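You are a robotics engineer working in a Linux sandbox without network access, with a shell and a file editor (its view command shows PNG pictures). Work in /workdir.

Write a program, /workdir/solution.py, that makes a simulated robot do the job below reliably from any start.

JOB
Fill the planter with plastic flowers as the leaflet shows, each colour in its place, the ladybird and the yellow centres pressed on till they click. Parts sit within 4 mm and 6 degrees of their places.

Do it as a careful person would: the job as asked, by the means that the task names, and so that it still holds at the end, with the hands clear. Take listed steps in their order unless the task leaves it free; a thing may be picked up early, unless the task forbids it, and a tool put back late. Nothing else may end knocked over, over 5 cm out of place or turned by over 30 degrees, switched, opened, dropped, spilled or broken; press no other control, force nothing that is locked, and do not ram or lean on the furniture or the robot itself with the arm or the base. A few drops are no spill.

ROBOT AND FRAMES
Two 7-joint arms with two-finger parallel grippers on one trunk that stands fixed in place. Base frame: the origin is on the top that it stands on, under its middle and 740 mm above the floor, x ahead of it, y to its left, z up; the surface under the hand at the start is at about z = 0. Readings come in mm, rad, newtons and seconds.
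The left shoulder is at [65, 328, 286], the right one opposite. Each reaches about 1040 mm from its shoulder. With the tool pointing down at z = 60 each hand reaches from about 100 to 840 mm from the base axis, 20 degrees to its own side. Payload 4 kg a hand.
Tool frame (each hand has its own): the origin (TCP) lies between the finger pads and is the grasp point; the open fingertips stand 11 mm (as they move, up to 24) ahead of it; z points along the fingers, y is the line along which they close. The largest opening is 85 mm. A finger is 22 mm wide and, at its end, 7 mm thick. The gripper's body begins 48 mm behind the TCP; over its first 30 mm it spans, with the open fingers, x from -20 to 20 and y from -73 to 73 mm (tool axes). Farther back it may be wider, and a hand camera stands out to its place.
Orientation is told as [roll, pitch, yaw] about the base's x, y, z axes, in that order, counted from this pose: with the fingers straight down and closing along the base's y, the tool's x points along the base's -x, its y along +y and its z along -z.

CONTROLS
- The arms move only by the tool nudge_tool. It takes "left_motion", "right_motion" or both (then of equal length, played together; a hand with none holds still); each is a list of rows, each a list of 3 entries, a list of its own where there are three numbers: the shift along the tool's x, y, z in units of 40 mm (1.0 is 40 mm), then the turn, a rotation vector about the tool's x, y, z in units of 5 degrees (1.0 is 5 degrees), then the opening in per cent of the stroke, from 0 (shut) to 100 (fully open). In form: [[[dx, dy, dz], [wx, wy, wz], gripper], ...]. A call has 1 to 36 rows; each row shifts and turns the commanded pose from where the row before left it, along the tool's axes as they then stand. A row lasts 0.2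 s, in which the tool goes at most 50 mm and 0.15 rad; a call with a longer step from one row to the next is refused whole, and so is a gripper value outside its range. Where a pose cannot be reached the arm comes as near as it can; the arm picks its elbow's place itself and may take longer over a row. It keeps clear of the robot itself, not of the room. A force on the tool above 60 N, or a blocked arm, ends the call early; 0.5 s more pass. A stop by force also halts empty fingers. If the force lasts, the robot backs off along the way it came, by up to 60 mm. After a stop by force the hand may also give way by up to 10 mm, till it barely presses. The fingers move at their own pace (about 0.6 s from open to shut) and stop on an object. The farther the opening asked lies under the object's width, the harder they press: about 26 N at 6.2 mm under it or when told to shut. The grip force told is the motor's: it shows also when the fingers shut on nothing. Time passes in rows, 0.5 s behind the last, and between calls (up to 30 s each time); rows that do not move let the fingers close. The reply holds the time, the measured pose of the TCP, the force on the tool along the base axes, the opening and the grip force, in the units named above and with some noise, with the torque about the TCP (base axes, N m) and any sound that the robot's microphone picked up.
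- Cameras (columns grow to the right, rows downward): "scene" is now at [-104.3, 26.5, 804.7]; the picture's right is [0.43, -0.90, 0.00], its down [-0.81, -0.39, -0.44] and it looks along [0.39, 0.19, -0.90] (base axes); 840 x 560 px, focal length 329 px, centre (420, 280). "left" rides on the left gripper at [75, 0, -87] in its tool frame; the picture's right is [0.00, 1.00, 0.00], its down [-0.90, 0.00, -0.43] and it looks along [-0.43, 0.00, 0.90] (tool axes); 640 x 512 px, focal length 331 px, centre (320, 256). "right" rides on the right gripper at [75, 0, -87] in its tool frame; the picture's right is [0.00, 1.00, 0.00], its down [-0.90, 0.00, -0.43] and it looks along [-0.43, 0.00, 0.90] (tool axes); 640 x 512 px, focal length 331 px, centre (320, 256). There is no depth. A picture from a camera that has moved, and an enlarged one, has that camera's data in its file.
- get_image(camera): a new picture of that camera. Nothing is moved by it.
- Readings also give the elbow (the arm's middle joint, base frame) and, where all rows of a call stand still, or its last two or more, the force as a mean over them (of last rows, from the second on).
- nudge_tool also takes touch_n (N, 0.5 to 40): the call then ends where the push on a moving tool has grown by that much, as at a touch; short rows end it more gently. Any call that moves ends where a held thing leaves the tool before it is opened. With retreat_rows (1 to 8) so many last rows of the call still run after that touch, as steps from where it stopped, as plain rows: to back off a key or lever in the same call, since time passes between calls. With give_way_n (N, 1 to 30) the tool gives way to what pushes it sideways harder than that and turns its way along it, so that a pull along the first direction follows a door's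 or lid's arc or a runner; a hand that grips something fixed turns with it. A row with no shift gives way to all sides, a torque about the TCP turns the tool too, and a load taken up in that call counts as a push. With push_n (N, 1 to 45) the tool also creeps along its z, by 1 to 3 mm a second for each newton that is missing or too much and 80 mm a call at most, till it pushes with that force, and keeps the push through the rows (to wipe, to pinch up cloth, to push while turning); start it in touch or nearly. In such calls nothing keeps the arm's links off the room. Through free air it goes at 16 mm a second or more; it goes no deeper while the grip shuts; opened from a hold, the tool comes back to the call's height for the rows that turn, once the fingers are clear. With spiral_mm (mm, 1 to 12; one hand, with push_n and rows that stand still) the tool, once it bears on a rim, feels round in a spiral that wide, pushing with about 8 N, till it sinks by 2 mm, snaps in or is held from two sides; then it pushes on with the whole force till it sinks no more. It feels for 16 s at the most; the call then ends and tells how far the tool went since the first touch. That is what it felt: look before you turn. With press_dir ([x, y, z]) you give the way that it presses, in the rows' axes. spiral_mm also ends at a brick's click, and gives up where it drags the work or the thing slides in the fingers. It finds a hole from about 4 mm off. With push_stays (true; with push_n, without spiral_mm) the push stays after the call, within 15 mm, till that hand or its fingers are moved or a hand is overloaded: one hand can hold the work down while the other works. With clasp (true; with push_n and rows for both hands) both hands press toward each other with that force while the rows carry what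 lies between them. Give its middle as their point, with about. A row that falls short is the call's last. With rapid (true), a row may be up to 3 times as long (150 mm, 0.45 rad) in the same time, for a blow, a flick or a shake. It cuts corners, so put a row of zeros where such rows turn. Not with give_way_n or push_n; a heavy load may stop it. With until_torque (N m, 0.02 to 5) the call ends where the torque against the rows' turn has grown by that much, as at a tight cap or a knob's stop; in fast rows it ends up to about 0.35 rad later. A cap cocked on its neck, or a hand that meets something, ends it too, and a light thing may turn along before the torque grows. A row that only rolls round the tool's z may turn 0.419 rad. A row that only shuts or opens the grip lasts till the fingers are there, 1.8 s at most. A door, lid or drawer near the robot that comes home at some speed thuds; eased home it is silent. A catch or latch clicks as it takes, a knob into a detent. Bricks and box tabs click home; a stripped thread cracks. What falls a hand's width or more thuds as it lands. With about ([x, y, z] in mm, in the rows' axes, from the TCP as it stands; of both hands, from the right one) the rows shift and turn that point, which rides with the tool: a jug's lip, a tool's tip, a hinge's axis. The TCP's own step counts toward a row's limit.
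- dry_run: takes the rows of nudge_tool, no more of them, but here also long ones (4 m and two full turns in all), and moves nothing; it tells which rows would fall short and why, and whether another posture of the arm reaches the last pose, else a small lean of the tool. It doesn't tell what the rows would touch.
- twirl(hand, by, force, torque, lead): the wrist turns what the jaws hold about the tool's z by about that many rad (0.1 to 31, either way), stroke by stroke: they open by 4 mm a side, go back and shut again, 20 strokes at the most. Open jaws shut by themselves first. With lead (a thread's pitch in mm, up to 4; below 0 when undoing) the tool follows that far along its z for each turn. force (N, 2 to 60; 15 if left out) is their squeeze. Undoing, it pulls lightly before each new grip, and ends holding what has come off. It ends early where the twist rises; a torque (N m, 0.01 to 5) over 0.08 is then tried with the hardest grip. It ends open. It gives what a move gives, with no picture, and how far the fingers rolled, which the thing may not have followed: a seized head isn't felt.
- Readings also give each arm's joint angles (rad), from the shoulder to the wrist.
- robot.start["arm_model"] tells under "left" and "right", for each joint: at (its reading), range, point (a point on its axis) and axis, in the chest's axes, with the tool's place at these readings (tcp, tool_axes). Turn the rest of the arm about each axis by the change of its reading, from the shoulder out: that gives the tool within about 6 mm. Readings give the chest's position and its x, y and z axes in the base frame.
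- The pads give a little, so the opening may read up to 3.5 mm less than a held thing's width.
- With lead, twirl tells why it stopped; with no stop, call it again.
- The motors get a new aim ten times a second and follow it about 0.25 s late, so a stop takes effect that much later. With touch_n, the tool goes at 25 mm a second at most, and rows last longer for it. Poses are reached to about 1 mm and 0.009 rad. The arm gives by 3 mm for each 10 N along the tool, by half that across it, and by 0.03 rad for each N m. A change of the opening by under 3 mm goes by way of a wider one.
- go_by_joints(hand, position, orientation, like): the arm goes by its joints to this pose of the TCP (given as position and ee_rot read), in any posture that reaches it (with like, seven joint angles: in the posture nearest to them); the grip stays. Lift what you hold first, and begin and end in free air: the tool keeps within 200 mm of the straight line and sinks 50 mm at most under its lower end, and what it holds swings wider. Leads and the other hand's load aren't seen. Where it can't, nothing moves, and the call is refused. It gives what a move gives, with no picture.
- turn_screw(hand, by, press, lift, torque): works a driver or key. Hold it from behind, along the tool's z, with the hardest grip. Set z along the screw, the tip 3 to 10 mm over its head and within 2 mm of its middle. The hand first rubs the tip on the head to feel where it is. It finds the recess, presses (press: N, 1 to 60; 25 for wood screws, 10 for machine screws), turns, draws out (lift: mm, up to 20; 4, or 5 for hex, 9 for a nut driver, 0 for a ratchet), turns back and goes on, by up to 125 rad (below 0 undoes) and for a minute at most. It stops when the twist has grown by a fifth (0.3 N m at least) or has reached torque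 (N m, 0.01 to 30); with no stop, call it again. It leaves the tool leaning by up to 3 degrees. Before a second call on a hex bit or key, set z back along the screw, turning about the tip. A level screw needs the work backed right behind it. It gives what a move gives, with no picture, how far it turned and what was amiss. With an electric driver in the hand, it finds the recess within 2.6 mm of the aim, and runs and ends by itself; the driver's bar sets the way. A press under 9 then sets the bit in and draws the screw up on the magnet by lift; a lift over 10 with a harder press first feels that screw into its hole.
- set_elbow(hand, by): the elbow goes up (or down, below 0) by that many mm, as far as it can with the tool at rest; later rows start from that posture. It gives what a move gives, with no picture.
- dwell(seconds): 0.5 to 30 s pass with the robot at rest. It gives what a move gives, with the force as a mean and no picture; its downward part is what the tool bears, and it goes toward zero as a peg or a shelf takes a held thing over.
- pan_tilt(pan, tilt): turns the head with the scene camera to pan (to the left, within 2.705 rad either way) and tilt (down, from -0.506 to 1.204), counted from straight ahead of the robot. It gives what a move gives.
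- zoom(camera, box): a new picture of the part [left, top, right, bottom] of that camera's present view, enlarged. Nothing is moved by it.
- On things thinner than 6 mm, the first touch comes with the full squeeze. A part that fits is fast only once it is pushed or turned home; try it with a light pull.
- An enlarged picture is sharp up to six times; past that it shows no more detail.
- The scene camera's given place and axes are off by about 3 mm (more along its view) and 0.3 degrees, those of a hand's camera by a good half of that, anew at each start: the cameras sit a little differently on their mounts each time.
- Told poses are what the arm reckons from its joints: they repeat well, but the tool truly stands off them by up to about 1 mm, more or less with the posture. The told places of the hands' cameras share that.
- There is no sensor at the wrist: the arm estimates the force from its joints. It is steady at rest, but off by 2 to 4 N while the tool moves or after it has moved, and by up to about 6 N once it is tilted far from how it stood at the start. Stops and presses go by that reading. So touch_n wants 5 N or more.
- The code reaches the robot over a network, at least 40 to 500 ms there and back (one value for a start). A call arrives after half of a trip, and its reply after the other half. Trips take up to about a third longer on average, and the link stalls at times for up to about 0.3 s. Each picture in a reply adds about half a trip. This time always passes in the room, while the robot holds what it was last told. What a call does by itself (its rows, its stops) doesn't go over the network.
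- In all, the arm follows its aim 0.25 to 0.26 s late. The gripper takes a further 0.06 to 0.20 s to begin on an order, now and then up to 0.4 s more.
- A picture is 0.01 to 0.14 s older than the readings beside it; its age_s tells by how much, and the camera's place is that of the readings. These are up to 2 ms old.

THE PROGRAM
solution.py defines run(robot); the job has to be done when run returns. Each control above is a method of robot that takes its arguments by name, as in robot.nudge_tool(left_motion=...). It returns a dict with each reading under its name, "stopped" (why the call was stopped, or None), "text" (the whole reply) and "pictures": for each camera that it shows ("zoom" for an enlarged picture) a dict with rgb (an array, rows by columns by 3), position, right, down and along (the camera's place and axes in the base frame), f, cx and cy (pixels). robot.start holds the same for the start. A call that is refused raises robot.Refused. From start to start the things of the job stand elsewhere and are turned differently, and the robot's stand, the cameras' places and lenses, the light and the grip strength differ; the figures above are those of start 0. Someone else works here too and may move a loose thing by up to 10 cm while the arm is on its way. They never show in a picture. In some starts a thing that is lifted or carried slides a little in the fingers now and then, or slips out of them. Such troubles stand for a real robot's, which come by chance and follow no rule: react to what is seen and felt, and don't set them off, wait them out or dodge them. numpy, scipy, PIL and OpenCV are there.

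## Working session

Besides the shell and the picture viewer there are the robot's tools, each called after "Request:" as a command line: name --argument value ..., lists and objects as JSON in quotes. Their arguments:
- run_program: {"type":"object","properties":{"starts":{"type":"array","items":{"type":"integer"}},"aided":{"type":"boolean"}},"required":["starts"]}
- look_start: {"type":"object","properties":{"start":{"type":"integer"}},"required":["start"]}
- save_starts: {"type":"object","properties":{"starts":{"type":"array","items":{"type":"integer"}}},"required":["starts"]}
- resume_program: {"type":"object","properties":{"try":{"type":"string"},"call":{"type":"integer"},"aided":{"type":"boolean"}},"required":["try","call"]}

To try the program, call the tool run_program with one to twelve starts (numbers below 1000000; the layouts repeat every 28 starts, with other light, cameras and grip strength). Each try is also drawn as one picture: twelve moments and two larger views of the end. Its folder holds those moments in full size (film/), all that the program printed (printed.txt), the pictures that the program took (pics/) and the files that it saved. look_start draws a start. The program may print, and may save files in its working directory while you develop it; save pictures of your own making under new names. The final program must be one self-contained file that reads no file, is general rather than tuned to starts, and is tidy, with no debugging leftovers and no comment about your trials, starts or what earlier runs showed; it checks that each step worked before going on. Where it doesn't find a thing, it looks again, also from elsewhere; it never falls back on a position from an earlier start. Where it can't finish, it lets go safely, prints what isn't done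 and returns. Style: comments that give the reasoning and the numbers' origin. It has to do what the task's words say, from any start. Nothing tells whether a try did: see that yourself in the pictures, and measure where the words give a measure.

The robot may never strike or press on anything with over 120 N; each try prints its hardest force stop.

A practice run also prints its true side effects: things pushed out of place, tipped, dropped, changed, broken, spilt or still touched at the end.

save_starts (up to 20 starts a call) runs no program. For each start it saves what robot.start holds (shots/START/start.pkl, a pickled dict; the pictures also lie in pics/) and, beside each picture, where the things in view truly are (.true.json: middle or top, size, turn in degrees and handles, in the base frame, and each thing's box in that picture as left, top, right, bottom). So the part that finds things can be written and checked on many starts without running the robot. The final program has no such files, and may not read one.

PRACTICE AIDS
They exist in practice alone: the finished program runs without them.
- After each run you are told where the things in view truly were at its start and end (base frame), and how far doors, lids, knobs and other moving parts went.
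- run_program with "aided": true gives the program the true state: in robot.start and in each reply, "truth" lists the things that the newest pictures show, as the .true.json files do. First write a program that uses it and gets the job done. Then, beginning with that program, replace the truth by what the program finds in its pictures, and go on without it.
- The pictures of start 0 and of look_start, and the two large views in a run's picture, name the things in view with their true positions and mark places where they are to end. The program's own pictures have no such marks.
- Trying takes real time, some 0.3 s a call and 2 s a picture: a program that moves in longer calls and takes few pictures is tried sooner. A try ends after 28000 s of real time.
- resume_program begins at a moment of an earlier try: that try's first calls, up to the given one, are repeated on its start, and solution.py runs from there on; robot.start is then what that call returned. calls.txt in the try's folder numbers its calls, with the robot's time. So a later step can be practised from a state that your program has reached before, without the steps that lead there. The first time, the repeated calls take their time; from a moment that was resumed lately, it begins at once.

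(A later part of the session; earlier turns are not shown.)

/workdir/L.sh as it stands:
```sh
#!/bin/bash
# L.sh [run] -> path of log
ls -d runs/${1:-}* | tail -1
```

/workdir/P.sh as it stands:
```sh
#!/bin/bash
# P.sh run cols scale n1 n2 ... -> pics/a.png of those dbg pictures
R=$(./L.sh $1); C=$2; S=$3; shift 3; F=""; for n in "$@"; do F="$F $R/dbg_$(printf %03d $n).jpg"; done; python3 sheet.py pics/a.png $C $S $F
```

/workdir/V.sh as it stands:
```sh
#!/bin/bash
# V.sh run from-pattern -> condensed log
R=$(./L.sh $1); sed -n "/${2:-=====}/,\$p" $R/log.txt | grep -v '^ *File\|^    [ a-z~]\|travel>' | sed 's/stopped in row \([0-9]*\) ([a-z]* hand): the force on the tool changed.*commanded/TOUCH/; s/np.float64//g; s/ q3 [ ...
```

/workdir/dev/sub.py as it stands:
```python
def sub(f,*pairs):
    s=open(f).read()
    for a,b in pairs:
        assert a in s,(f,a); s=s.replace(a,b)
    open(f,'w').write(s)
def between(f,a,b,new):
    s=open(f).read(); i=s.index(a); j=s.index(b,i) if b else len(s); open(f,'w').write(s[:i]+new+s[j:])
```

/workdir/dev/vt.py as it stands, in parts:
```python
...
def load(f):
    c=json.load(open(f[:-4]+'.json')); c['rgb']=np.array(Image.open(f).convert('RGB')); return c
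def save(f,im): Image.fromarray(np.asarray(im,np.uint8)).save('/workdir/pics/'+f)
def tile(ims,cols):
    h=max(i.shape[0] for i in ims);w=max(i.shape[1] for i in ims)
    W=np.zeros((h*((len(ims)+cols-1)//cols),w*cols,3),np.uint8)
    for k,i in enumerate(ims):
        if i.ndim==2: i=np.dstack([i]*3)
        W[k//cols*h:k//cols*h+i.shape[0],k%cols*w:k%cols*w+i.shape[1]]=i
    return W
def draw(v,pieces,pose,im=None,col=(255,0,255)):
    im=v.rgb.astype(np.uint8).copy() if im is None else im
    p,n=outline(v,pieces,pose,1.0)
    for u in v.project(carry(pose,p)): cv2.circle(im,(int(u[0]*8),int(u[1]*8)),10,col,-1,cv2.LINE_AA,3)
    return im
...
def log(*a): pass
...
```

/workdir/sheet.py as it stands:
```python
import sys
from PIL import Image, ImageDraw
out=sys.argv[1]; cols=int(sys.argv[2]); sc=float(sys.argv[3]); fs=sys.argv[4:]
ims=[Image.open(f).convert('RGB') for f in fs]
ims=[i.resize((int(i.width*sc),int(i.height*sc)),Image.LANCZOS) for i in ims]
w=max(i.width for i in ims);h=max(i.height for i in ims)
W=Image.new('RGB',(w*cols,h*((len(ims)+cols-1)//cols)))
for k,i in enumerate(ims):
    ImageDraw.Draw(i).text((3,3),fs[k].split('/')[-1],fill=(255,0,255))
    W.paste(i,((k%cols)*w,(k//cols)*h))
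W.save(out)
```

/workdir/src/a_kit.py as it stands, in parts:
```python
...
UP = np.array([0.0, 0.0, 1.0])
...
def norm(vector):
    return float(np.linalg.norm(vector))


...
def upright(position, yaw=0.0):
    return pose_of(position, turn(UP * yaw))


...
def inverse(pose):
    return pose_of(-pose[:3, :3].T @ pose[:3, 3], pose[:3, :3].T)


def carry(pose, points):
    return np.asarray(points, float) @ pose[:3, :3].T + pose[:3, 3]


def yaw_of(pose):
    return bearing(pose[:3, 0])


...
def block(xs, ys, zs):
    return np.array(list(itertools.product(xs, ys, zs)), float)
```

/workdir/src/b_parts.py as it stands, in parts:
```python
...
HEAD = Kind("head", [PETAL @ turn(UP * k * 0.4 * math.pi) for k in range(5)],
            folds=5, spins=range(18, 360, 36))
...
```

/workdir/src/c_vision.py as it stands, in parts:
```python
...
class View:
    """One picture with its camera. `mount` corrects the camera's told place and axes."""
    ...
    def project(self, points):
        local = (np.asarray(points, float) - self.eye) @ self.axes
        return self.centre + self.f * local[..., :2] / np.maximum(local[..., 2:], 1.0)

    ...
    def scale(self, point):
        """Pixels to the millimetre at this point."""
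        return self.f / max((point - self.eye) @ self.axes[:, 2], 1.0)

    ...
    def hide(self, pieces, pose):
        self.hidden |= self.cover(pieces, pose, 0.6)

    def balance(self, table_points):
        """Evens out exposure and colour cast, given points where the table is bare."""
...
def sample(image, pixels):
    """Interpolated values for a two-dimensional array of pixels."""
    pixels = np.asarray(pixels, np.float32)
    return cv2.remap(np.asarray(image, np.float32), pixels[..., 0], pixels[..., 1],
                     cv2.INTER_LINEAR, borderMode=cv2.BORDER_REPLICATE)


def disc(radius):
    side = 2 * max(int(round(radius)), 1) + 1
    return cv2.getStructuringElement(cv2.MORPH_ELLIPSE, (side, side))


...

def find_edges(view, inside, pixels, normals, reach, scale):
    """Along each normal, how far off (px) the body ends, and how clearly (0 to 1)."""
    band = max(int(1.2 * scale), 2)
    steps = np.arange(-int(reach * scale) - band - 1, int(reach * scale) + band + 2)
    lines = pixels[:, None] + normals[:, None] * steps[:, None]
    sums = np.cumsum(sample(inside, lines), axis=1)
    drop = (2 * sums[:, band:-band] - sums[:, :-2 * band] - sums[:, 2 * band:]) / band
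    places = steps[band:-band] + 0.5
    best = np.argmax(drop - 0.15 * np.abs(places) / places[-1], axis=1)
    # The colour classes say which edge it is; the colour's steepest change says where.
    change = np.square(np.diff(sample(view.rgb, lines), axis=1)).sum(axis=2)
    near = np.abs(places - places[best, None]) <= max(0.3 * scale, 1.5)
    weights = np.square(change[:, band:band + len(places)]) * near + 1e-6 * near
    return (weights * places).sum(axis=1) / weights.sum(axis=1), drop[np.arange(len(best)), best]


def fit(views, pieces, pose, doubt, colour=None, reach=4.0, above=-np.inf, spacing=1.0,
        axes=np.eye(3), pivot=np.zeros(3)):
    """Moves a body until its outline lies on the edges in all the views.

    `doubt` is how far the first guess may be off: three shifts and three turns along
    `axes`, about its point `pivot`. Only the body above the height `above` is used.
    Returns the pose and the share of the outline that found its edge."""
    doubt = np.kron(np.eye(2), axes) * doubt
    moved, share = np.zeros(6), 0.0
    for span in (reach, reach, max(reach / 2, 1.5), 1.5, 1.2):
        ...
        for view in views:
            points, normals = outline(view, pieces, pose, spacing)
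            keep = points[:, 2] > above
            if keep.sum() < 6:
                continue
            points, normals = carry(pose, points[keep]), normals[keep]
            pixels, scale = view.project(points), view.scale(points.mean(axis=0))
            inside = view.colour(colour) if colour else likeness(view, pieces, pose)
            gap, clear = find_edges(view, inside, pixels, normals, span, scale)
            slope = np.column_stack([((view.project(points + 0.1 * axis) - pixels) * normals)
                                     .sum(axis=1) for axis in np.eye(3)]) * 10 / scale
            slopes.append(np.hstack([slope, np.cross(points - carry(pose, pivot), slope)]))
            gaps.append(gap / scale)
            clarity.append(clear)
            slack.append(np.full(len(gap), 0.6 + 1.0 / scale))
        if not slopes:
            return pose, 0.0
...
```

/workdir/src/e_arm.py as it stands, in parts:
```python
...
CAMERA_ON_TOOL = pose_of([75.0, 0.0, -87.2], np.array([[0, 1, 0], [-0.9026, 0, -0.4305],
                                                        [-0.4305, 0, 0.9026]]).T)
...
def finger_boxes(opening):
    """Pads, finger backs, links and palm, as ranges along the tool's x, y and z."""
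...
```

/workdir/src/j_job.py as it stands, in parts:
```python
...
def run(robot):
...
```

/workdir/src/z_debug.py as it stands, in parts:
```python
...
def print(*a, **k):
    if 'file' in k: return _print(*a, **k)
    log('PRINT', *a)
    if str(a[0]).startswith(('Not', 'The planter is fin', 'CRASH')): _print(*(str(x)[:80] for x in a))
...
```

```bash
cd /workdir && ./V.sh 018_start17 '=====' | grep -v '^  \. ' | awk '/===== green short stem of flower 4 1/,/===== green tall stem of flower 1 1/' | head -70; ./V.sh 018_start17 '=====' | grep -v '^  \. ' | awk '/===== white head of flower 2 1/,/===== yellow centre of flower 2 1/' | head -90
```

```text
===== green short stem of flower 4 1 cpu 37 real 217
#56 sight short stem [494.42 175.07   5.92] yaw 0.0 tilt 0.0 share 0.96
choose left [-38.  -5.] cost 2.9
#57 sight short stem [494.19 175.05   5.81] yaw 0.0 tilt 0.0 share 0.98
grip [ 7.09  0.   86.6 ] 8.7
===== green short stem of flower 4 2 cpu 39 real 237
SET DOWN [244.05 451.91   0.01] yaw 90.0 tilt 0.1 [-3. -5.]
#58 sight short stem [244.97 452.19  -0.02] yaw 90.0 tilt 0.1 share 1.00
choose left [-3. -5.] cost 1.9
#59 sight short stem [244.68 452.03  -0.08] yaw 90.0 tilt 0.1 share 1.00
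grip [ 6.92  0.15 87.31] 8.7
===== green short stem of flower 4 3 cpu 42 real 264
SET DOWN [244. 452.   0.] yaw 90.1 tilt 0.0 [-3. -5.]
#60 sight short stem [243.71 451.92  -0.01] yaw 90.1 tilt 0.0 share 0.97
choose left [-3. -5.] cost 1.9
#61 sight short stem [243.87 452.05  -0.11] yaw 90.1 tilt 0.0 share 1.00
grip [ 7.   -0.   86.73] 8.7
===== green short stem of flower 4 4 cpu 45 real 284
SET DOWN [243.95 452.09   0.01] yaw 90.2 tilt 0.1 [-3. -5.]
#62 sight short stem [243.7  451.87  -0.01] yaw 90.2 tilt 0.1 share 0.96
choose left [-3. -5.] cost 1.9
#63 sight short stem [243.33 451.92  -0.07] yaw 90.2 tilt 0.1 share 1.00
grip [ 7.32 -0.15 87.37] 8.7
   fill 0.95
#64 hold short stem [134.07 518.84 183.13] yaw 145.7 tilt 0.0 share 1.00
   in hand [-0.32  0.16  0.98] yaw -0.0 tilt 0.0 slid 1.1 share 1.00 8.7
#65 planter  [183.73 549.41   0.  ] yaw -154.0 tilt 0.0 share 1.00
#66 hole  [134.67 514.51  38.4 ] yaw 0.0 tilt 0.0 share 1.00
   fill 0.92
#67 hold short stem [134.65 515.53  46.28] yaw 145.8 tilt 0.0 share 1.00
   in hand [-0.29  0.1   0.94] yaw -0.0 tilt 0.0 slid 0.1 share 1.00 8.7
lowered: short 0.8  touch [-0.6 -0.2  0.1] [-1.1  0.6 -1.6]
#68 placed short stem [134.76 514.49  11.93] yaw -154.0 tilt 0.0 share 0.86
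   off [-0.69 -0.07 -0.07] yaw -0.0 tilt 0.0 trust 0.86
===== green tall stem of flower 1 1 cpu 49 real 323
===== white head of flower 2 1 cpu 88 real 736
#132 sight head [495.91 531.89  -0.03] yaw 10.4 tilt 0.0 share 0.64
choose left [112.   0.] cost 1.5
#133 sight head [496.   531.42  -0.34] yaw 11.9 tilt 0.0 share 0.68
grip [-0.6   1.53 23.74] 47.3
   fill 0.76
#134 hold head [496.79 530.17  -1.37] yaw 12.5 tilt 3.2 share 0.69
   fill 0.28
#135 hold head [206.23 470.21 181.11] yaw -83.1 tilt 2.1 share 0.64
   in hand [-0.65  1.54  0.45] yaw -0.9 tilt 5.5 slid 3.8 share 0.64 47.3
#136 planter  [185.2  549.57   0.  ] yaw -154.0 tilt 0.0 share 0.82
#137 planter  [185.56 549.7    0.  ] yaw -154.0 tilt 0.0 share 0.89
   fill 0.17
#138 hold head [228.82 485.74 181.27] yaw -82.4 tilt 7.2 share 0.77
   in hand [-0.7   1.43  0.63] yaw -1.3 tilt 1.9 slid 1.8 share 0.77 47.3
#139 planter  [185.08 549.49   0.  ] yaw -154.1 tilt 0.0 share 0.88
#140 planter  [185.08 549.49   0.  ] yaw -154.1 tilt 0.0 share 0.88
   fill 0.24
#141 hold head [208.25 466.74 180.62] yaw -81.9 tilt 0.7 share 0.64
   in hand [-0.65  1.54  0.45] yaw -0.9 tilt 5.6 slid 1.9 share 0.64 47.3
#142 planter  [185.49 549.95   0.  ] yaw -154.0 tilt 0.0 share 0.90
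#143 planter  [185.49 549.95   0.  ] yaw -154.0 tilt 0.0 share 0.90
   fill 0.17
#144 hold head [229.64 486.67 181.8 ] yaw -82.3 tilt 8.3 share 0.80
   in hand [-0.72  1.77  0.96] yaw -1.7 tilt 1.2 slid 2.5 share 0.80 47.3
#145 planter  [184.59 549.46   0.  ] yaw -154.1 tilt 0.0 share 0.89
#146 planter  [184.59 549.46   0.  ] yaw -154.1 tilt 0.0 share 0.89
PRINT The white head of flower 2: the planter does not stay where it is.
===== white head of flower 2 2 cpu 96 real 773
SET DOWN [100.14 644.     0.55] yaw -36.8 tilt 1.2 [7. 1.]
#147 sight head [101.07 642.39   0.38] yaw -33.6 tilt 1.2 share 0.45
   fallen [((1.32), 0, 0), ((1.28), 180, 0), ((1.12), 4, -14), ((1.06), 176, -15), ((1.06), 157, -14)]
#148 scan lost head [101.08 644.55  -0.  ] yaw 34.3 tilt 0.0 share 0.49
   fallen [((0.27), 180, 40), ((0.26), 90, 40), ((0.25), 0, 40), ((0.23), 90, 40), ((0.12), 9, 39)]
#149 scan lost head [102.19 538.46  52.4 ] yaw -173.4 tilt 180.0 share 0.00
   fallen [((0.3), 0, 40), ((0.23), 90, 40), ((0.2), 142, -9), ((0.2), 90, 40), ((0.16), 74, -16)]
#150 scan lost head [187.69 567.35  40.  ] yaw 29.2 tilt 0.0 share 0.00
   fallen [((0.38), 90, 40), ((0.32), 90, 40), ((0.31), 0, 40), ((0.19), 180, 40), ((0.04), 6, 39)]
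#151 scan lost head [186.17 580.93  64.26] yaw 122.2 tilt 90.0 share 0.00
#152 scan white head [101.08 644.51  -0.09] yaw 34.2 tilt 0.0 share 0.48
#153 scan white head [173.73 449.46   0.  ] yaw 3.0 tilt 0.0 share 0.00
#154 scan white head [191.34 427.75   0.  ] yaw -27.1 tilt 0.0 share 0.00
PRINT The white head of flower 2: it is no longer where it was seen.
===== white head of flower 2 3 cpu 103 real 799
   fallen [((0.53), 90, 40), ((0.4), 90, 40), ((0.29), 0, 40), ((0.28), 180, 40), ((0.2), 92, 22)]
#155 scan lost head [ 47.05 507.16  64.26] yaw -93.2 tilt 90.0 share 0.00
   fallen [((0.53), 180, 40), ((0.45), 0, 40), ((0.44), 90, 40), ((0.42), 90, 40), ((0.32), 168, 37)]
#156 scan lost head [275.13 595.94  52.4 ] yaw 167.9 tilt 180.0 share 0.00
   fallen [((0.31), 180, 40), ((0.29), 0, 40), ((0.19), 90, 40), ((0.18), 90, 40), ((0.13), 41, 27)]
#157 scan lost head [290.48 638.56  52.4 ] yaw 121.5 tilt 180.0 share 0.00
   fallen [((0.67), 90, 0), ((0.67), 90, 0), ((0.31), 0, 0), ((0.28), 180, 0), ((0.28), 91, -15)]
#158 scan lost head [14.39 43.75 24.26] yaw 172.0 tilt 90.0 share 0.00
#159 scan white head [20.77 56.16  0.  ] yaw -27.1 tilt 0.0 share 0.00
   fallen [((0.47), 90, 0), ((0.29), 0, 0), ((0.28), 180, 0), ((0.18), 90, 0), ((0.01), 173, -2)]
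#160 scan lost head [ 87.93 655.21  25.1 ] yaw -95.3 tilt 90.0 share 0.00
   fallen [((0.66), 90, 40), ((0.53), 90, 40), ((0.4), 0, 40), ((0.38), 180, 40), ((0.25), 99, 24)]
#161 scan lost head [ 49.86 492.65  62.11] yaw -134.5 tilt 90.0 share 0.00
   fallen [((0.32), 0, 40), ((0.31), 180, 40), ((0.29), 90, 40), ((0.24), 40, 25), ((0.2), 139, 26)]
#162 scan lost head [291.78 641.83  40.  ] yaw 48.5 tilt 0.0 share 0.00
   fallen [((0.56), 90, 0), ((0.53), 90, 0), ((0.14), 0, 0), ((0.11), 180, 0), ((0.0), 174, 0)]
#163 scan lost head [-10.28  58.62  22.11] yaw -2.5 tilt 90.0 share 0.00
#164 scan white head [ 316.58 -153.89   -0.01] yaw 26.7 tilt 0.0 share 0.28
#165 scan white head [18.01 43.28  0.  ] yaw -27.1 tilt 0.0 share 0.00
#166 scan white head [-0.92 65.51  0.  ] yaw 21.1 tilt 0.0 share 0.00
#167 scan white head [ 17.95 -40.9    0.  ] yaw 9.0 tilt 0.0 share 0.00
   fallen [((0.33), 180, 40), ((0.27), 90, 40), ((0.24), 90, 40), ((0.24), 0, 40), ((0.05), 176, 39)]
#168 scan lost head [ 44.13 502.27  52.4 ] yaw 146.7 tilt 180.0 share 0.00
   fallen [((0.43), 90, 40), ((0.43), 90, 40), ((0.42), 180, 40), ((0.28), 0, 40), ((0.17), 8, 38)]
#169 scan lost head [262.22 570.97  64.34] yaw 100.4 tilt 90.0 share 0.00
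   fallen [((0.58), 180, 40), ((0.49), 90, 40), ((0.47), 0, 40), ((0.44), 90, 40), ((0.19), 172, 36)]
#170 scan lost head [274.2 593.   52.4] yaw 172.5 tilt 180.0 share 0.00
   fallen [((0.31), 0, 40), ((0.21), 90, 40), ((0.19), 90, 40), ((0.18), 180, 40), ((0.04), 102, 20)]
#171 scan lost head [290.22 637.73  40.  ] yaw 53.0 tilt 0.0 share 0.00
#172 scan white head [11.7  55.93  0.  ] yaw -21.1 tilt 0.0 share 0.00
#173 scan white head [760.14 329.49   0.  ] yaw -21.1 tilt 0.0 share 0.00
   fallen [((0.29), 180, 40), ((0.29), 0, 40), ((0.25), 90, 40), ((0.23), 90, 40), ((0.02), 172, 38)]
#174 scan lost head [ 44.53 511.28  40.  ] yaw -5.1 tilt 0.0 share 0.00
   fallen [((0.36), 180, 40), ((0.34), 0, 40), ((0.27), 90, 40), ((0.17), 174, 39), ((0.14), 90, 40)]
#175 scan lost head [288.45 636.95  52.4 ] yaw 121.5 tilt 180.0 share 0.00
   fallen [((0.74), 0, 40), ((0.72), 180, 40), ((0.46), 91, 20), ((0.42), 90, 40), ((0.42), 90, 40)]
#176 scan lost head [313.71 578.43  40.  ] yaw 24.4 tilt 0.0 share 0.00
   fallen [((0.03), 90, 0), ((0.02), 90, 0), ((0.0), 180, 0), ((0.0), 0, 0), ((-0.11), 77, -18)]
#177 scan lost head [86.95 15.97 25.1 ] yaw 1.4 tilt 90.0 share 0.00
lookout left [200.55 548.61 340.  ]
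   fallen [((1.52), 0, 0), ((1.47), 180, 0), ((1.2), 163, -15), ((1.17), 47, -19), ((1.17), 17, -12)]
#178 scan lost head [101.06 644.33  -0.  ] yaw 34.7 tilt 0.0 share 0.65
   fallen [((1.46), 0, 0), ((1.29), 180, 0), ((1.18), 2, -2), ((1.06), 179, -4), ((0.93), 23, -5)]
#179 examine head [100.81 644.3   -0.01] yaw 35.2 tilt 0.0 share 0.58
#180 examine head [100.81 644.3   -0.01] yaw 35.2 tilt 0.0 share 0.58
#181 sight head [101.3 644.4  -0.1] yaw 34.3 tilt 0.0 share 0.51
```

```bash
cd /workdir && ./P.sh 018_start17 3 0.8 132 134 135 138 147 181
```

```text
(no output)
```

View /workdir/pics/a.png

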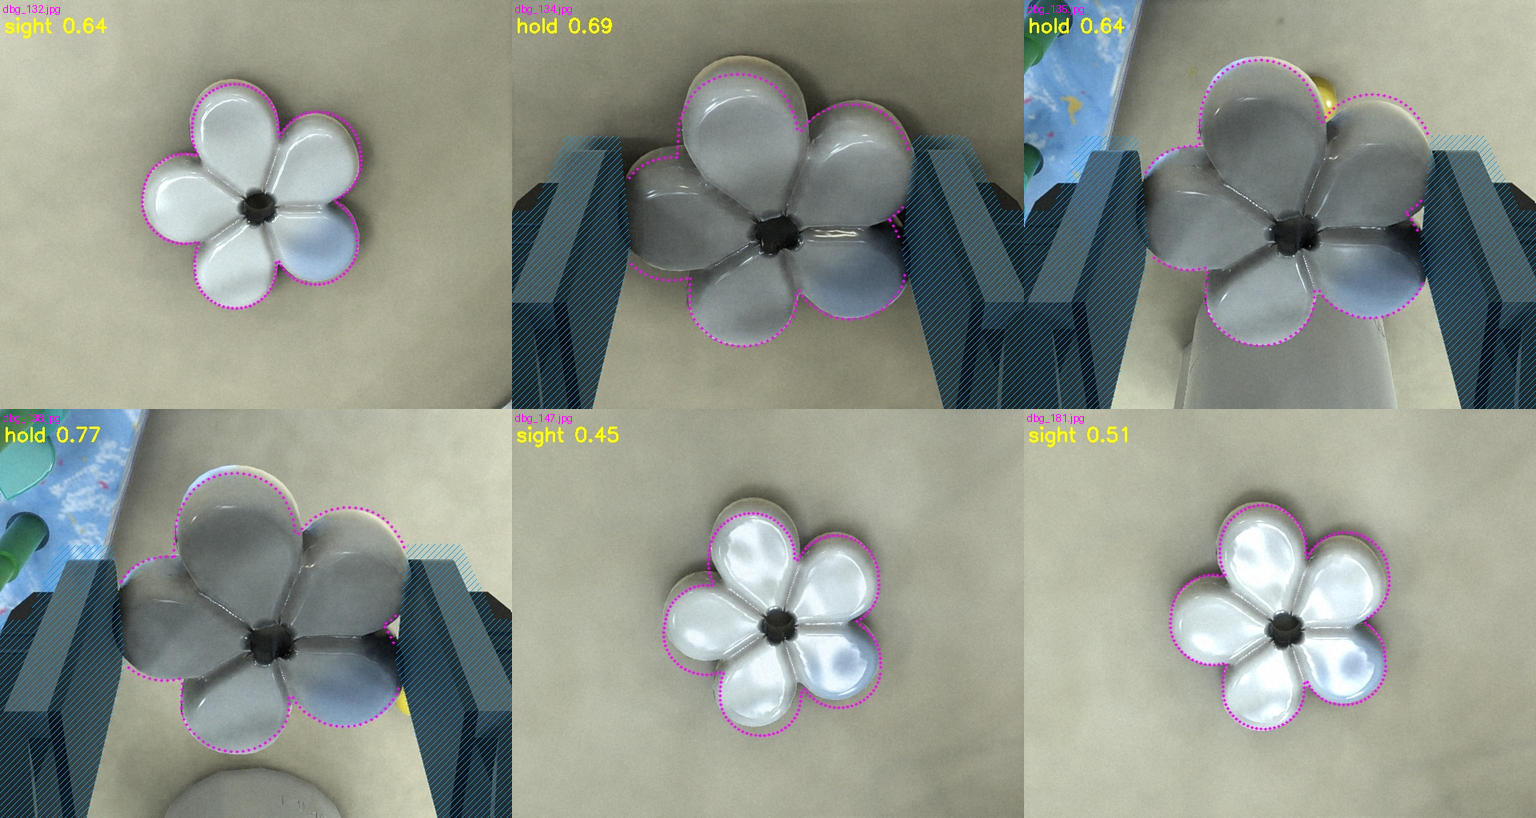

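```bash
cd /workdir && ls runs/018_start17/pics | wc -l; ls runs/018_start17/pics | sed -n '1,6p;200,204p'; cat runs/018_start17/pics/$(ls runs/018_start17/pics | grep zoom.json | head -1); cat dev/vt.py; grep -n 'zoom\|get_image' runs/018_start17/calls.txt | wc -l;  grep -n 'get_image' runs/018_start17/calls.txt | wc -l; awk '{print $4}' runs/018_start17/calls.txt | sort | uniq -c; for s in 3 17; do ./V.sh 018_start$s | grep -v '^  \. ' | awk '/=====/{w=/white/} w&&/head/&&!/scan/' | cut -c1-90; done
```

```text
682
000_left.json
000_left.png
000_right.json
000_right.png
000_scene.json
000_scene.png
112_zoom.png
119_zoom.json
119_zoom.png
120_left.json
120_left.png
{"position": [-104.8, 30.9, 806.0], "right": [0.4892, -0.8722, 0.0], "down": [-0.7766, -0.4356, -0.4552], "along": [0.397, 0.2227, -0.8904], "f": 920.6, "cx": 336.7, "cy": -62.2, "age_s": 0.036}import json,glob,pickle,time,sys
from PIL import Image
for f in sorted(glob.glob('/workdir/src/[a-y]_*.py')): exec(open(f).read())
def load(f):
    c=json.load(open(f[:-4]+'.json')); c['rgb']=np.array(Image.open(f).convert('RGB')); return c
def save(f,im): Image.fromarray(np.asarray(im,np.uint8)).save('/workdir/pics/'+f)
def tile(ims,cols):
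    h=max(i.shape[0] for i in ims);w=max(i.shape[1] for i in ims)
    W=np.zeros((h*((len(ims)+cols-1)//cols),w*cols,3),np.uint8)
    for k,i in enumerate(ims):
        if i.ndim==2: i=np.dstack([i]*3)
        W[k//cols*h:k//cols*h+i.shape[0],k%cols*w:k%cols*w+i.shape[1]]=i
    return W
def draw(v,pieces,pose,im=None,col=(255,0,255)):
    im=v.rgb.astype(np.uint8).copy() if im is None else im
    p,n=outline(v,pieces,pose,1.0)
    for u in v.project(carry(pose,p)): cv2.circle(im,(int(u[0]*8),int(u[1]*8)),10,col,-1,cv2.LINE_AA,3)
    return im
def pp(T): return '%s yaw %.1f tilt %.1f'%(T[:3,3].round(2),np.degrees(yaw_of(T)),np.degrees(tilt_of(T)))

def log(*a): pass
log_reply=log_fit=log_table=log_end=log
338
85
     85 get_image
    209 go_by_joints
    493 nudge_tool
     12 pan_tilt
    253 zoom
===== white head of flower 2 1 cpu 77 real 732
#134 sight head [609.09 313.1   -0.07] yaw 26.1 tilt 0.0 share 0.70
#135 sight head [608.94 312.58  -0.43] yaw 26.4 tilt 0.0 share 0.64
#136 hold head [608.86 311.62  -0.92] yaw 27.2 tilt 5.3 share 0.79
#137 hold head [217.47 237.15 182.73] yaw -170.6 tilt 3.0 share 0.92
#140 hold head [183.19 177.24 121.73] yaw -168.8 tilt 5.5 share 0.92
#141 placed head [181.96 177.09  96.03] yaw -96.2 tilt 0.0 share 0.79
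===== white head of flower 2 2 cpu 158 real 1252
#250 placed head [182.13 176.54  96.  ] yaw -96.3 tilt 0.0 share 0.80
===== white head of flower 2 1 cpu 88 real 736
#132 sight head [495.91 531.89  -0.03] yaw 10.4 tilt 0.0 share 0.64
#133 sight head [496.   531.42  -0.34] yaw 11.9 tilt 0.0 share 0.68
#134 hold head [496.79 530.17  -1.37] yaw 12.5 tilt 3.2 share 0.69
#135 hold head [206.23 470.21 181.11] yaw -83.1 tilt 2.1 share 0.64
#138 hold head [228.82 485.74 181.27] yaw -82.4 tilt 7.2 share 0.77
#141 hold head [208.25 466.74 180.62] yaw -81.9 tilt 0.7 share 0.64
#144 hold head [229.64 486.67 181.8 ] yaw -82.3 tilt 8.3 share 0.80
PRINT The white head of flower 2: the planter does not stay where it is.
===== white head of flower 2 2 cpu 96 real 773
#147 sight head [101.07 642.39   0.38] yaw -33.6 tilt 1.2 share 0.45
PRINT The white head of flower 2: it is no longer where it was seen.
===== white head of flower 2 3 cpu 103 real 799
#179 examine head [100.81 644.3   -0.01] yaw 35.2 tilt 0.0 share 0.58
#180 examine head [100.81 644.3   -0.01] yaw 35.2 tilt 0.0 share 0.58
#181 sight head [101.3 644.4  -0.1] yaw 34.3 tilt 0.0 share 0.51
#182 sight head [101.3 644.4  -0.1] yaw 1.3 tilt 0.0 share 0.00
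PRINT The white head of flower 2: it is no longer where it was seen.
===== white head of flower 2 4 cpu 140 real 899
#184 examine head [156.21 640.56  -0.01] yaw 36.0 tilt 0.0 share 0.64
#185 examine head [156.21 640.56  -0.01] yaw 36.0 tilt 0.0 share 0.64
#186 sight head [156.11 640.71  -0.1 ] yaw 35.5 tilt 0.0 share 0.62
#187 sight head [155.9  640.44  -0.17] yaw 36.2 tilt 0.0 share 0.64
#188 hold head [156.26 639.9   -0.35] yaw 35.0 tilt 1.7 share 0.65
#189 hold head [196.18 539.42 181.84] yaw -80.7 tilt 0.9 share 0.76
#192 hold head [242.27 567.59 122.41] yaw -82.7 tilt 1.2 share 0.82
#193 hold head [241.47 568.43 121.23] yaw -82.1 tilt 1.7 share 0.82
#194 placed head [242.95 566.9   96.04] yaw -154.7 tilt 0.0 share 0.82
===== white head of flower 2 5 cpu 182 real 1318
#280 placed head [241.33 565.8   95.97] yaw -153.9 tilt 0.0 share 0.77
```

```bash
cd /workdir && cat > dev/cases.py <<'EOF'
# cases(run, regex on section, regex on line) -> (tag, view, pose) from a debug run, matched to raw pictures by content
import re,os
def cases(run,sec,pat):
    fs=sorted(glob.glob(run+'/pics/*.png'))
    c=run+'/thumbs.npy'
    if not os.path.exists(c): np.save(c,np.array([np.array(Image.open(f).convert('RGB').resize((40,32),Image.BOX)) for f in fs]))
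    T=np.load(c).astype(float); on=re.search(sec,'start'); w=85
    for l in open(run+'/log.txt'):
        if l.startswith('====='): on=re.search(sec,l)
        m=re.search(r'\] w ([-0-9.]+)',l)
        if m: w=float(m[1])
        m=re.match(r'#(\d+) (.*?) \[(.*?)\] yaw (\S+) tilt',l)
        if m and on and re.search(pat,l):
            t=np.array(Image.open('%s/dbg_%03d.jpg'%(run,int(m[1]))).resize((40,32),Image.BOX))
            f=fs[np.minimum(np.abs(T-t),20).sum((1,2,3)).argmin()]
            v=View(load(f))
            if v.size[0]==640:
                v.tool=v.told@inverse(CAMERA_ON_TOOL); palm,*fing=(block(*b) for b in finger_boxes(w)); v.hide([palm-UP*6,*fing],v.tool)
            v.balance(block(np.arange(0,800,6),np.arange(-900,1000,6),[0]))
            yield run[-7:]+'#'+m[1]+' '+m[2],v,upright(np.array(m[3].split(),float),np.radians(float(m[4])))
EOF
cat > dev/t9.py <<'EOF'
exec(open('/workdir/dev/vt.py').read()); exec(open('/workdir/dev/cases.py').read())
C=[c for r in ('runs/018_start17','runs/018_start3','runs/017_start1','runs/016_start1') if os.path.exists(r+'/pics') for c in cases(r,'white','(sight|hold|placed|examine) head')]
pickle.dump([(t,v.__dict__,p) for t,v,p in C],open('dev/white.pkl','wb')); print(len(C))
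ims=[]
for t,v,p in C[::2]:
    L=np.log(cv2.GaussianBlur(v.rgb,(0,0),1.0)+8); g=np.sqrt((np.gradient(L,axis=0)**2+np.gradient(L,axis=1)**2).mean(2))
    ims.append(cv2.resize(np.clip(g/0.03*255,0,255).astype(np.uint8),(400,320),interpolation=cv2.INTER_AREA))
save('a.png',tile(ims[:16],4))
EOF
python3 dev/t9.py
```

```text
37
```

View /workdir/pics/a.png

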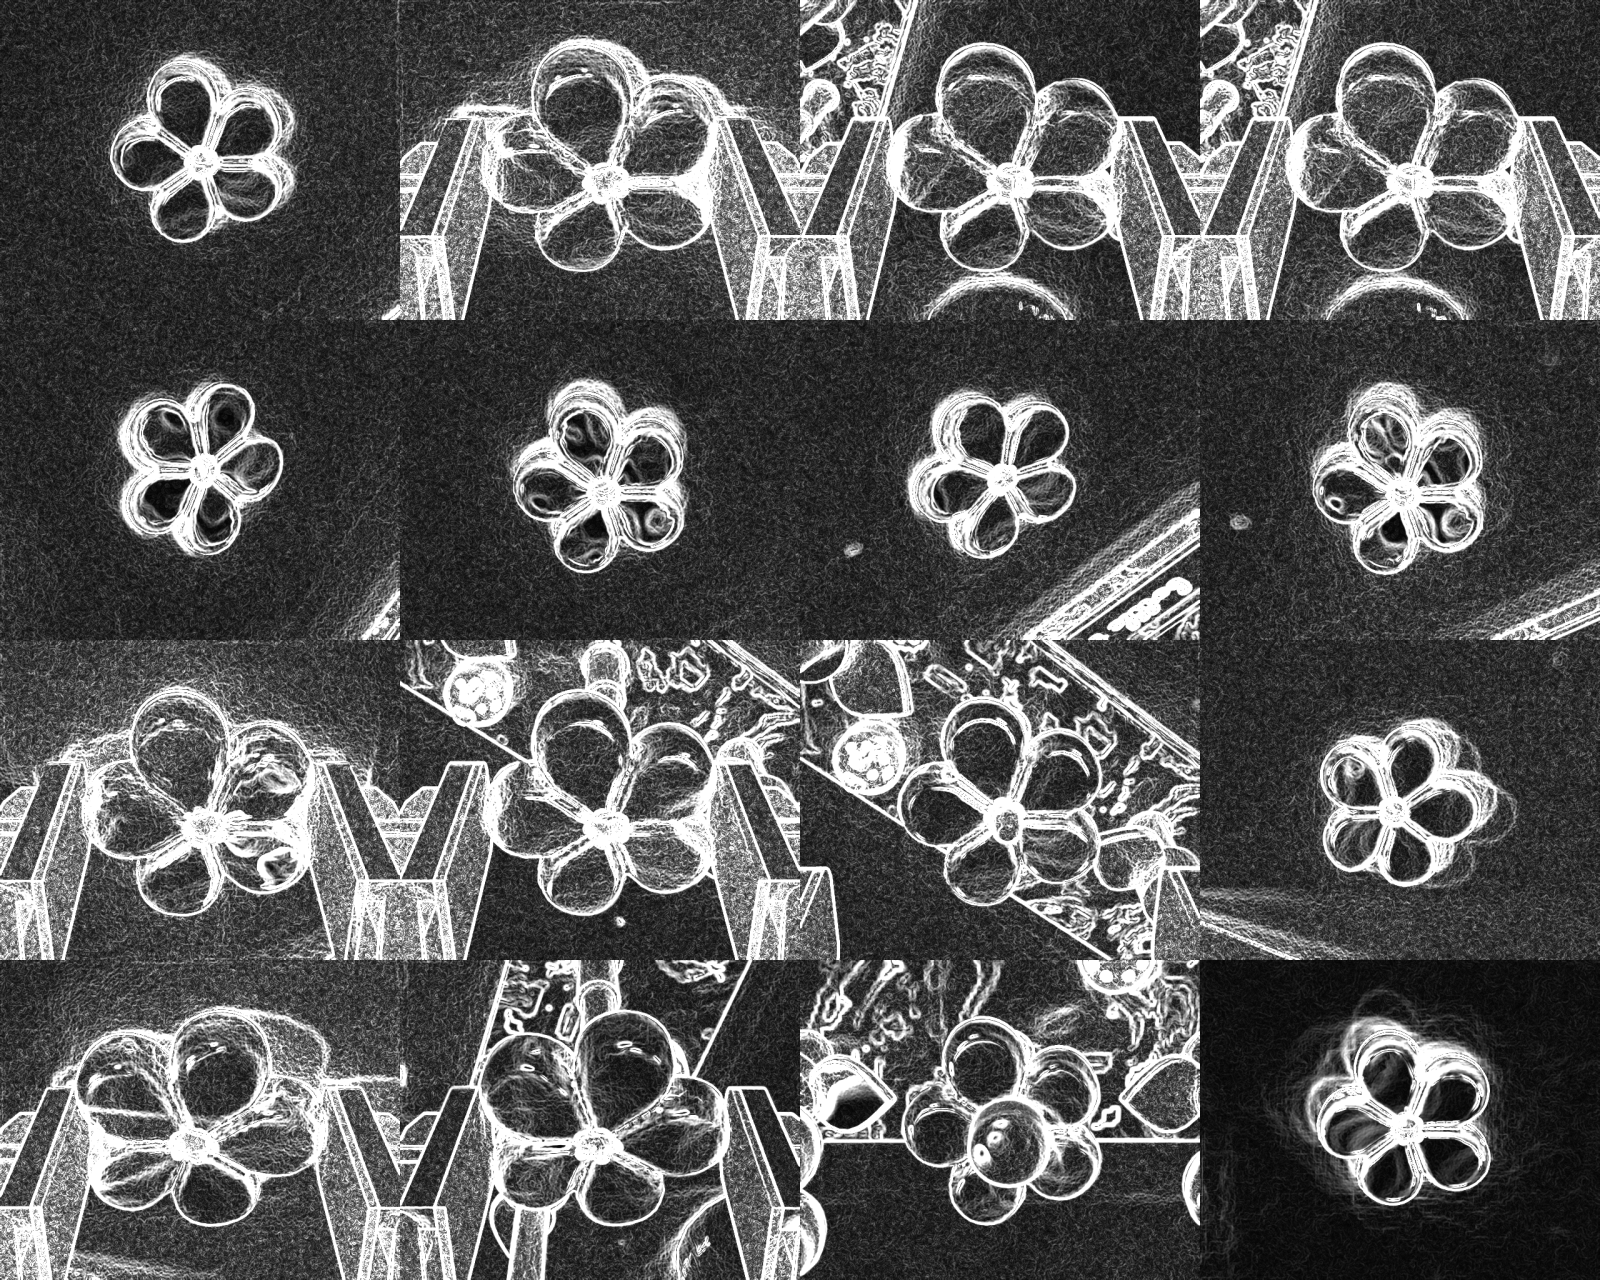

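```bash
cd /workdir && cat dev/sub.py && python3 - <<'EOF'
exec(open('dev/sub.py').read())
between('src/c_vision.py','def find_edges','def fit(','''def step_across(profiles, band):
    """At each place along the profiles, the mean of `band` values before it less that after it."""
    sums = np.cumsum(profiles, axis=1)
    return (2 * sums[:, band:-band] - sums[:, :-2 * band] - sums[:, 2 * band:]) / band


def find_edges(view, inside, pixels, normals, reach, scale, pale):
    """Along each normal, how far off (px) the body ends, and how clearly (0 to 1)."""
    band = max(int(1.2 * scale), 2)
    steps = np.arange(-int(reach * scale) - band - 1, int(reach * scale) + band + 2)
    lines = pixels[:, None] + normals[:, None] * steps[:, None]
    drop, places = step_across(sample(inside, lines), band), steps[band:-band] + 0.5
    if pale:
        # The sides of a white part mirror the table, so its edge shows only by being sharp.
        fine = max(band // 3, 1)
        along = normals[:, None, ::-1] * [1, -1]
        logs = np.log(sum(sample(view.rgb, lines + k * along) for k in (-1.5, 0, 1.5)) + 24)
        sharp = (step_across(logs, fine)[:, band - fine:fine - band]
                 - step_across(logs, band) * fine / band)
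        sharp = np.linalg.norm(sharp, axis=2)
        drop = 0.2 * drop + sharp / (sharp + 0.08)
    best = np.argmax(drop - 0.15 * np.abs(places) / places[-1], axis=1)
    # The colour classes say which edge it is; the colour's steepest change says where.
    change = np.square(np.diff(sample(view.rgb, lines), axis=1)).sum(axis=2)
    near = np.abs(places - places[best, None]) <= max(0.3 * scale, 1.5)
    weights = np.square(change[:, band:band + len(places)]) * near + 1e-6 * near
    return (weights * places).sum(axis=1) / weights.sum(axis=1), drop[np.arange(len(best)), best]


''')
sub('src/c_vision.py',("        axes=np.eye(3), pivot=np.zeros(3)):","        axes=np.eye(3), pivot=np.zeros(3), pale=False):"),("normals, span, scale)","normals, span, scale, pale)"))
EOF
sed -n '/def find_edges/,/Moves a body/p' src/c_vision.py | tail -8
cat > dev/t10.py <<'EOF'
exec(open('/workdir/dev/vt.py').read())
C=[]
for t,d,p in pickle.load(open('dev/white.pkl','rb')):
    v=View.__new__(View); v.__dict__=d; C.append((t,v,p))
def bore(v,p):
    c=v.project(carry(p,UP*7)); s=v.scale(p[:3,3]); g=v.rgb.sum(2)
    yy,xx=np.indices(g.shape); r=np.hypot(xx-c[0],yy-c[1])/s
    m=((g<0.45*np.median(g[(r>7)&(r<14)]))&(r<7)).astype(np.uint8); m=cv2.morphologyEx(cv2.morphologyEx(m,cv2.MORPH_CLOSE,disc(s*.7)),cv2.MORPH_OPEN,disc(2*s))
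    if not m.any(): return np.array([np.nan]*2)
    return (np.argwhere(m)[:,::-1].mean(0)-c)/s
rng=np.random.default_rng(0); ims=[]
np.set_printoptions(precision=2,suppress=True)
for t,v,p in C:
    row=[]
    for pale in (False,True):
        R=[fit([v],HEAD.pieces,p@upright([*rng.normal(0,1,2),0],rng.normal(0,.04)),np.array([3,3,.5,0,0,.1]),pale=pale) for k in range(4)]
        P=np.array([[*q[:2,3],np.degrees(yaw_of(q))] for q,s in R])
        row.append('sd %s yaw %6.1f sh %.2f bore %s'%(P.std(0),P[:,2].mean(),np.mean([s for q,s in R]),bore(v,R[0][0])))
    print(t[:18].ljust(18),' | '.join(row)); ims.append(cv2.resize(draw(v,HEAD.pieces,R[0][0]),(480,384),interpolation=cv2.INTER_AREA))
save('a.png',tile(ims[::3][:12],4))
EOF
python3 dev/t10.py
```

```text
def sub(f,*pairs):
    s=open(f).read()
    for a,b in pairs:
        assert a in s,(f,a); s=s.replace(a,b)
    open(f,'w').write(s)
def between(f,a,b,new):
    s=open(f).read(); i=s.index(a); j=s.index(b,i) if b else len(s); open(f,'w').write(s[:i]+new+s[j:])
    near = np.abs(places - places[best, None]) <= max(0.3 * scale, 1.5)
    weights = np.square(change[:, band:band + len(places)]) * near + 1e-6 * near
    return (weights * places).sum(axis=1) / weights.sum(axis=1), drop[np.arange(len(best)), best]


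def fit(views, pieces, pose, doubt, colour=None, reach=4.0, above=-np.inf, spacing=1.0,
        axes=np.eye(3), pivot=np.zeros(3), pale=False):
    """Moves a body until its outline lies on the edges in all the views.
start17#132 sight  sd [0.02 0.04 0.07] yaw   11.3 sh 0.71 bore [0.61 0.9 ] | sd [0.   0.   0.01] yaw   10.5 sh 0.85 bore [0.06 1.57]
start17#133 sight  sd [0.01 0.01 0.03] yaw   10.9 sh 0.74 bore [0.51 1.58] | sd [0.01 0.01 0.02] yaw   10.5 sh 0.81 bore [0.36 2.15]
start17#134 hold h sd [0.03 0.03 0.11] yaw   12.0 sh 0.64 bore [1.14 1.79] | sd [0.01 0.   0.03] yaw   10.5 sh 0.66 bore [0.62 2.87]
start17#135 hold h sd [0.03 0.03 0.05] yaw  -84.0 sh 0.55 bore [0.78 2.74] | sd [0.01 0.02 0.04] yaw  -84.4 sh 0.76 bore [0.61 2.81]
start17#138 hold h sd [0.02 0.02 0.03] yaw  -81.7 sh 0.73 bore [1.04 3.34] | sd [0.01 0.01 0.02] yaw  -82.1 sh 0.73 bore [0.99 3.55]
start17#141 hold h sd [0.02 0.03 0.01] yaw  -81.8 sh 0.62 bore [0.88 2.93] | sd [0.01 0.01 0.01] yaw  -82.4 sh 0.79 bore [0.65 2.87]
start17#144 hold h sd [0.02 0.01 0.03] yaw  -81.5 sh 0.72 bore [1.06 3.35] | sd [0.01 0.01 0.03] yaw  -81.7 sh 0.74 bore [0.99 3.54]
start17#147 sight  sd [0.04 0.59 1.17] yaw  -35.2 sh 0.50 bore [-0.15 -0.04] | sd [0.01 0.02 0.02] yaw  -37.5 sh 0.86 bore [-0.02  1.68]
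start17#179 examin sd [0.01 0.01 0.01] yaw   35.2 sh 0.54 bore [ 1.09 -0.03] | sd [0.   0.   0.01] yaw   34.6 sh 0.84 bore [ 1.36 -0.09]
start17#180 examin sd [0.01 0.01 0.04] yaw   34.5 sh 0.67 bore [-0.93 -0.12] | sd [0.   0.   0.02] yaw   34.4 sh 0.88 bore [-1.22  0.11]
start17#181 sight  sd [0.07 0.55 1.17] yaw   36.2 sh 0.52 bore [-0.21  0.74] | sd [0.   0.   0.01] yaw   34.5 sh 0.88 bore [0.11 1.64]
start17#182 sight  sd [2.23 1.29 1.09] yaw    0.3 sh 0.03 bore [nan nan] | sd [1.33 0.89 3.84] yaw   -2.0 sh 0.21 bore [nan nan]
start17#184 examin sd [0.02 0.01 0.03] yaw   36.3 sh 0.59 bore [1.62 0.64] | sd [0.01 0.01 0.02] yaw   35.6 sh 0.84 bore [1.87 0.72]
start17#185 examin sd [0.01 0.   0.02] yaw   35.9 sh 0.67 bore [-1.01  0.57] | sd [0.   0.02 0.05] yaw   35.6 sh 0.90 bore [-1.18  0.6 ]
start17#186 sight  sd [0.02 0.01 0.04] yaw   35.8 sh 0.68 bore [0.29 1.02] | sd [0.01 0.   0.01] yaw   35.4 sh 0.86 bore [0.1  1.57]
start17#187 sight  sd [0.1  0.12 0.11] yaw   36.3 sh 0.67 bore [0.19 2.01] | sd [0.   0.01 0.02] yaw   35.2 sh 0.80 bore [0.41 2.39]
start17#188 hold h sd [0.02 0.08 0.08] yaw   34.1 sh 0.48 bore [-0.02  2.1 ] | sd [0.01 0.   0.02] yaw   35.5 sh 0.78 bore [0.58 3.01]
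start17#189 hold h sd [0.02 0.02 0.05] yaw  -81.1 sh 0.74 bore [0.59 2.81] | sd [0.02 0.   0.02] yaw  -81.3 sh 0.80 bore [0.57 2.88]
start17#192 hold h sd [0.01 0.01 0.03] yaw  -81.8 sh 0.76 bore [0.74 3.26] | sd [0.02 0.01 0.02] yaw  -82.3 sh 0.80 bore [0.64 3.14]
start17#193 hold h sd [0.02 0.01 0.03] yaw  -81.2 sh 0.71 bore [0.85 3.39] | sd [0.1  0.01 0.24] yaw  -81.8 sh 0.77 bore [0.69 3.2 ]
start17#194 placed sd [0.   0.01 0.01] yaw -154.9 sh 0.73 bore [-0.91  0.27] | sd [0.01 0.01 0.01] yaw -155.0 sh 0.76 bore [-0.95  0.33]
start17#280 placed sd [0.   0.01 0.03] yaw -154.6 sh 0.78 bore [nan nan] | sd [0.01 0.   0.03] yaw -154.7 sh 0.84 bore [nan nan]
_start3#134 sight  sd [0.02 0.01 0.02] yaw   26.1 sh 0.63 bore [-0.12  0.49] | sd [0. 0. 0.] yaw   25.9 sh 0.88 bore [-0.21  0.76]
_start3#135 sight  sd [0.   0.01 0.04] yaw   26.3 sh 0.65 bore [-0.48  1.96] | sd [0.   0.01 0.01] yaw   26.2 sh 0.90 bore [-0.42  2.42]
_start3#136 hold h sd [0.01 0.01 0.02] yaw   26.4 sh 0.66 bore [-0.2   2.56] | sd [0.   0.01 0.01] yaw   25.5 sh 0.92 bore [-0.54  2.98]
_start3#137 hold h sd [0.   0.01 0.01] yaw -170.2 sh 0.87 bore [-0.36  2.74] | sd [0.   0.02 0.02] yaw -170.1 sh 0.92 bore [-0.27  2.8 ]
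_start3#140 hold h sd [0.   0.01 0.01] yaw -169.1 sh 0.81 bore [-0.26  2.9 ] | sd [0.02 0.01 0.04] yaw -169.1 sh 0.81 bore [-0.28  2.91]
_start3#141 placed sd [0.   0.01 0.  ] yaw  -96.2 sh 0.79 bore [-2.41  1.1 ] | sd [0.01 0.01 0.01] yaw  -96.4 sh 0.86 bore [-2.33  1.4 ]
_start3#250 placed sd [0.01 0.01 0.04] yaw  -96.2 sh 0.84 bore [nan nan] | sd [0.01 0.01 0.03] yaw  -96.2 sh 0.83 bore [nan nan]
_start1#176 sight  sd [0.07 0.02 0.18] yaw   31.1 sh 0.67 bore [-0.25  0.7 ] | sd [0.   0.   0.01] yaw   31.5 sh 0.87 bore [-0.07  1.33]
_start1#182 sight  sd [0.74 0.54 0.18] yaw   31.4 sh 0.61 bore [-0.21  0.72] | sd [0.   0.   0.01] yaw   31.5 sh 0.88 bore [-0.01  1.24]
_start1#185 sight  sd [0.03 0.01 0.04] yaw   31.1 sh 0.63 bore [-0.16  1.83] | sd [0.   0.   0.02] yaw   31.1 sh 0.88 bore [-0.14  2.41]
_start1#186 hold h sd [0.05 0.09 0.11] yaw   30.5 sh 0.55 bore [-0.37  2.18] | sd [0.01 0.   0.01] yaw   30.7 sh 0.95 bore [-0.05  3.15]
_start1#187 hold h sd [0.02 0.01 0.04] yaw   76.6 sh 0.83 bore [0.  2.8] | sd [0.   0.   0.02] yaw   76.2 sh 0.84 bore [-0.05  2.95]
_start1#189 hold h sd [0.01 0.   0.05] yaw   74.9 sh 0.70 bore [-0.35  3.09] | sd [0.01 0.01 0.01] yaw   75.2 sh 0.73 bore [-0.28  3.1 ]
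_start1#192 hold h sd [0.01 0.   0.02] yaw   74.6 sh 0.73 bore [-0.1   2.98] | sd [0.   0.02 0.01] yaw   75.2 sh 0.75 bore [-0.38  3.22]
_start1#193 placed sd [0.   0.   0.01] yaw  -67.0 sh 0.74 bore [-0.2   0.26] | sd [0.01 0.   0.02] yaw  -66.9 sh 0.81 bore [-0.2   0.34]
```

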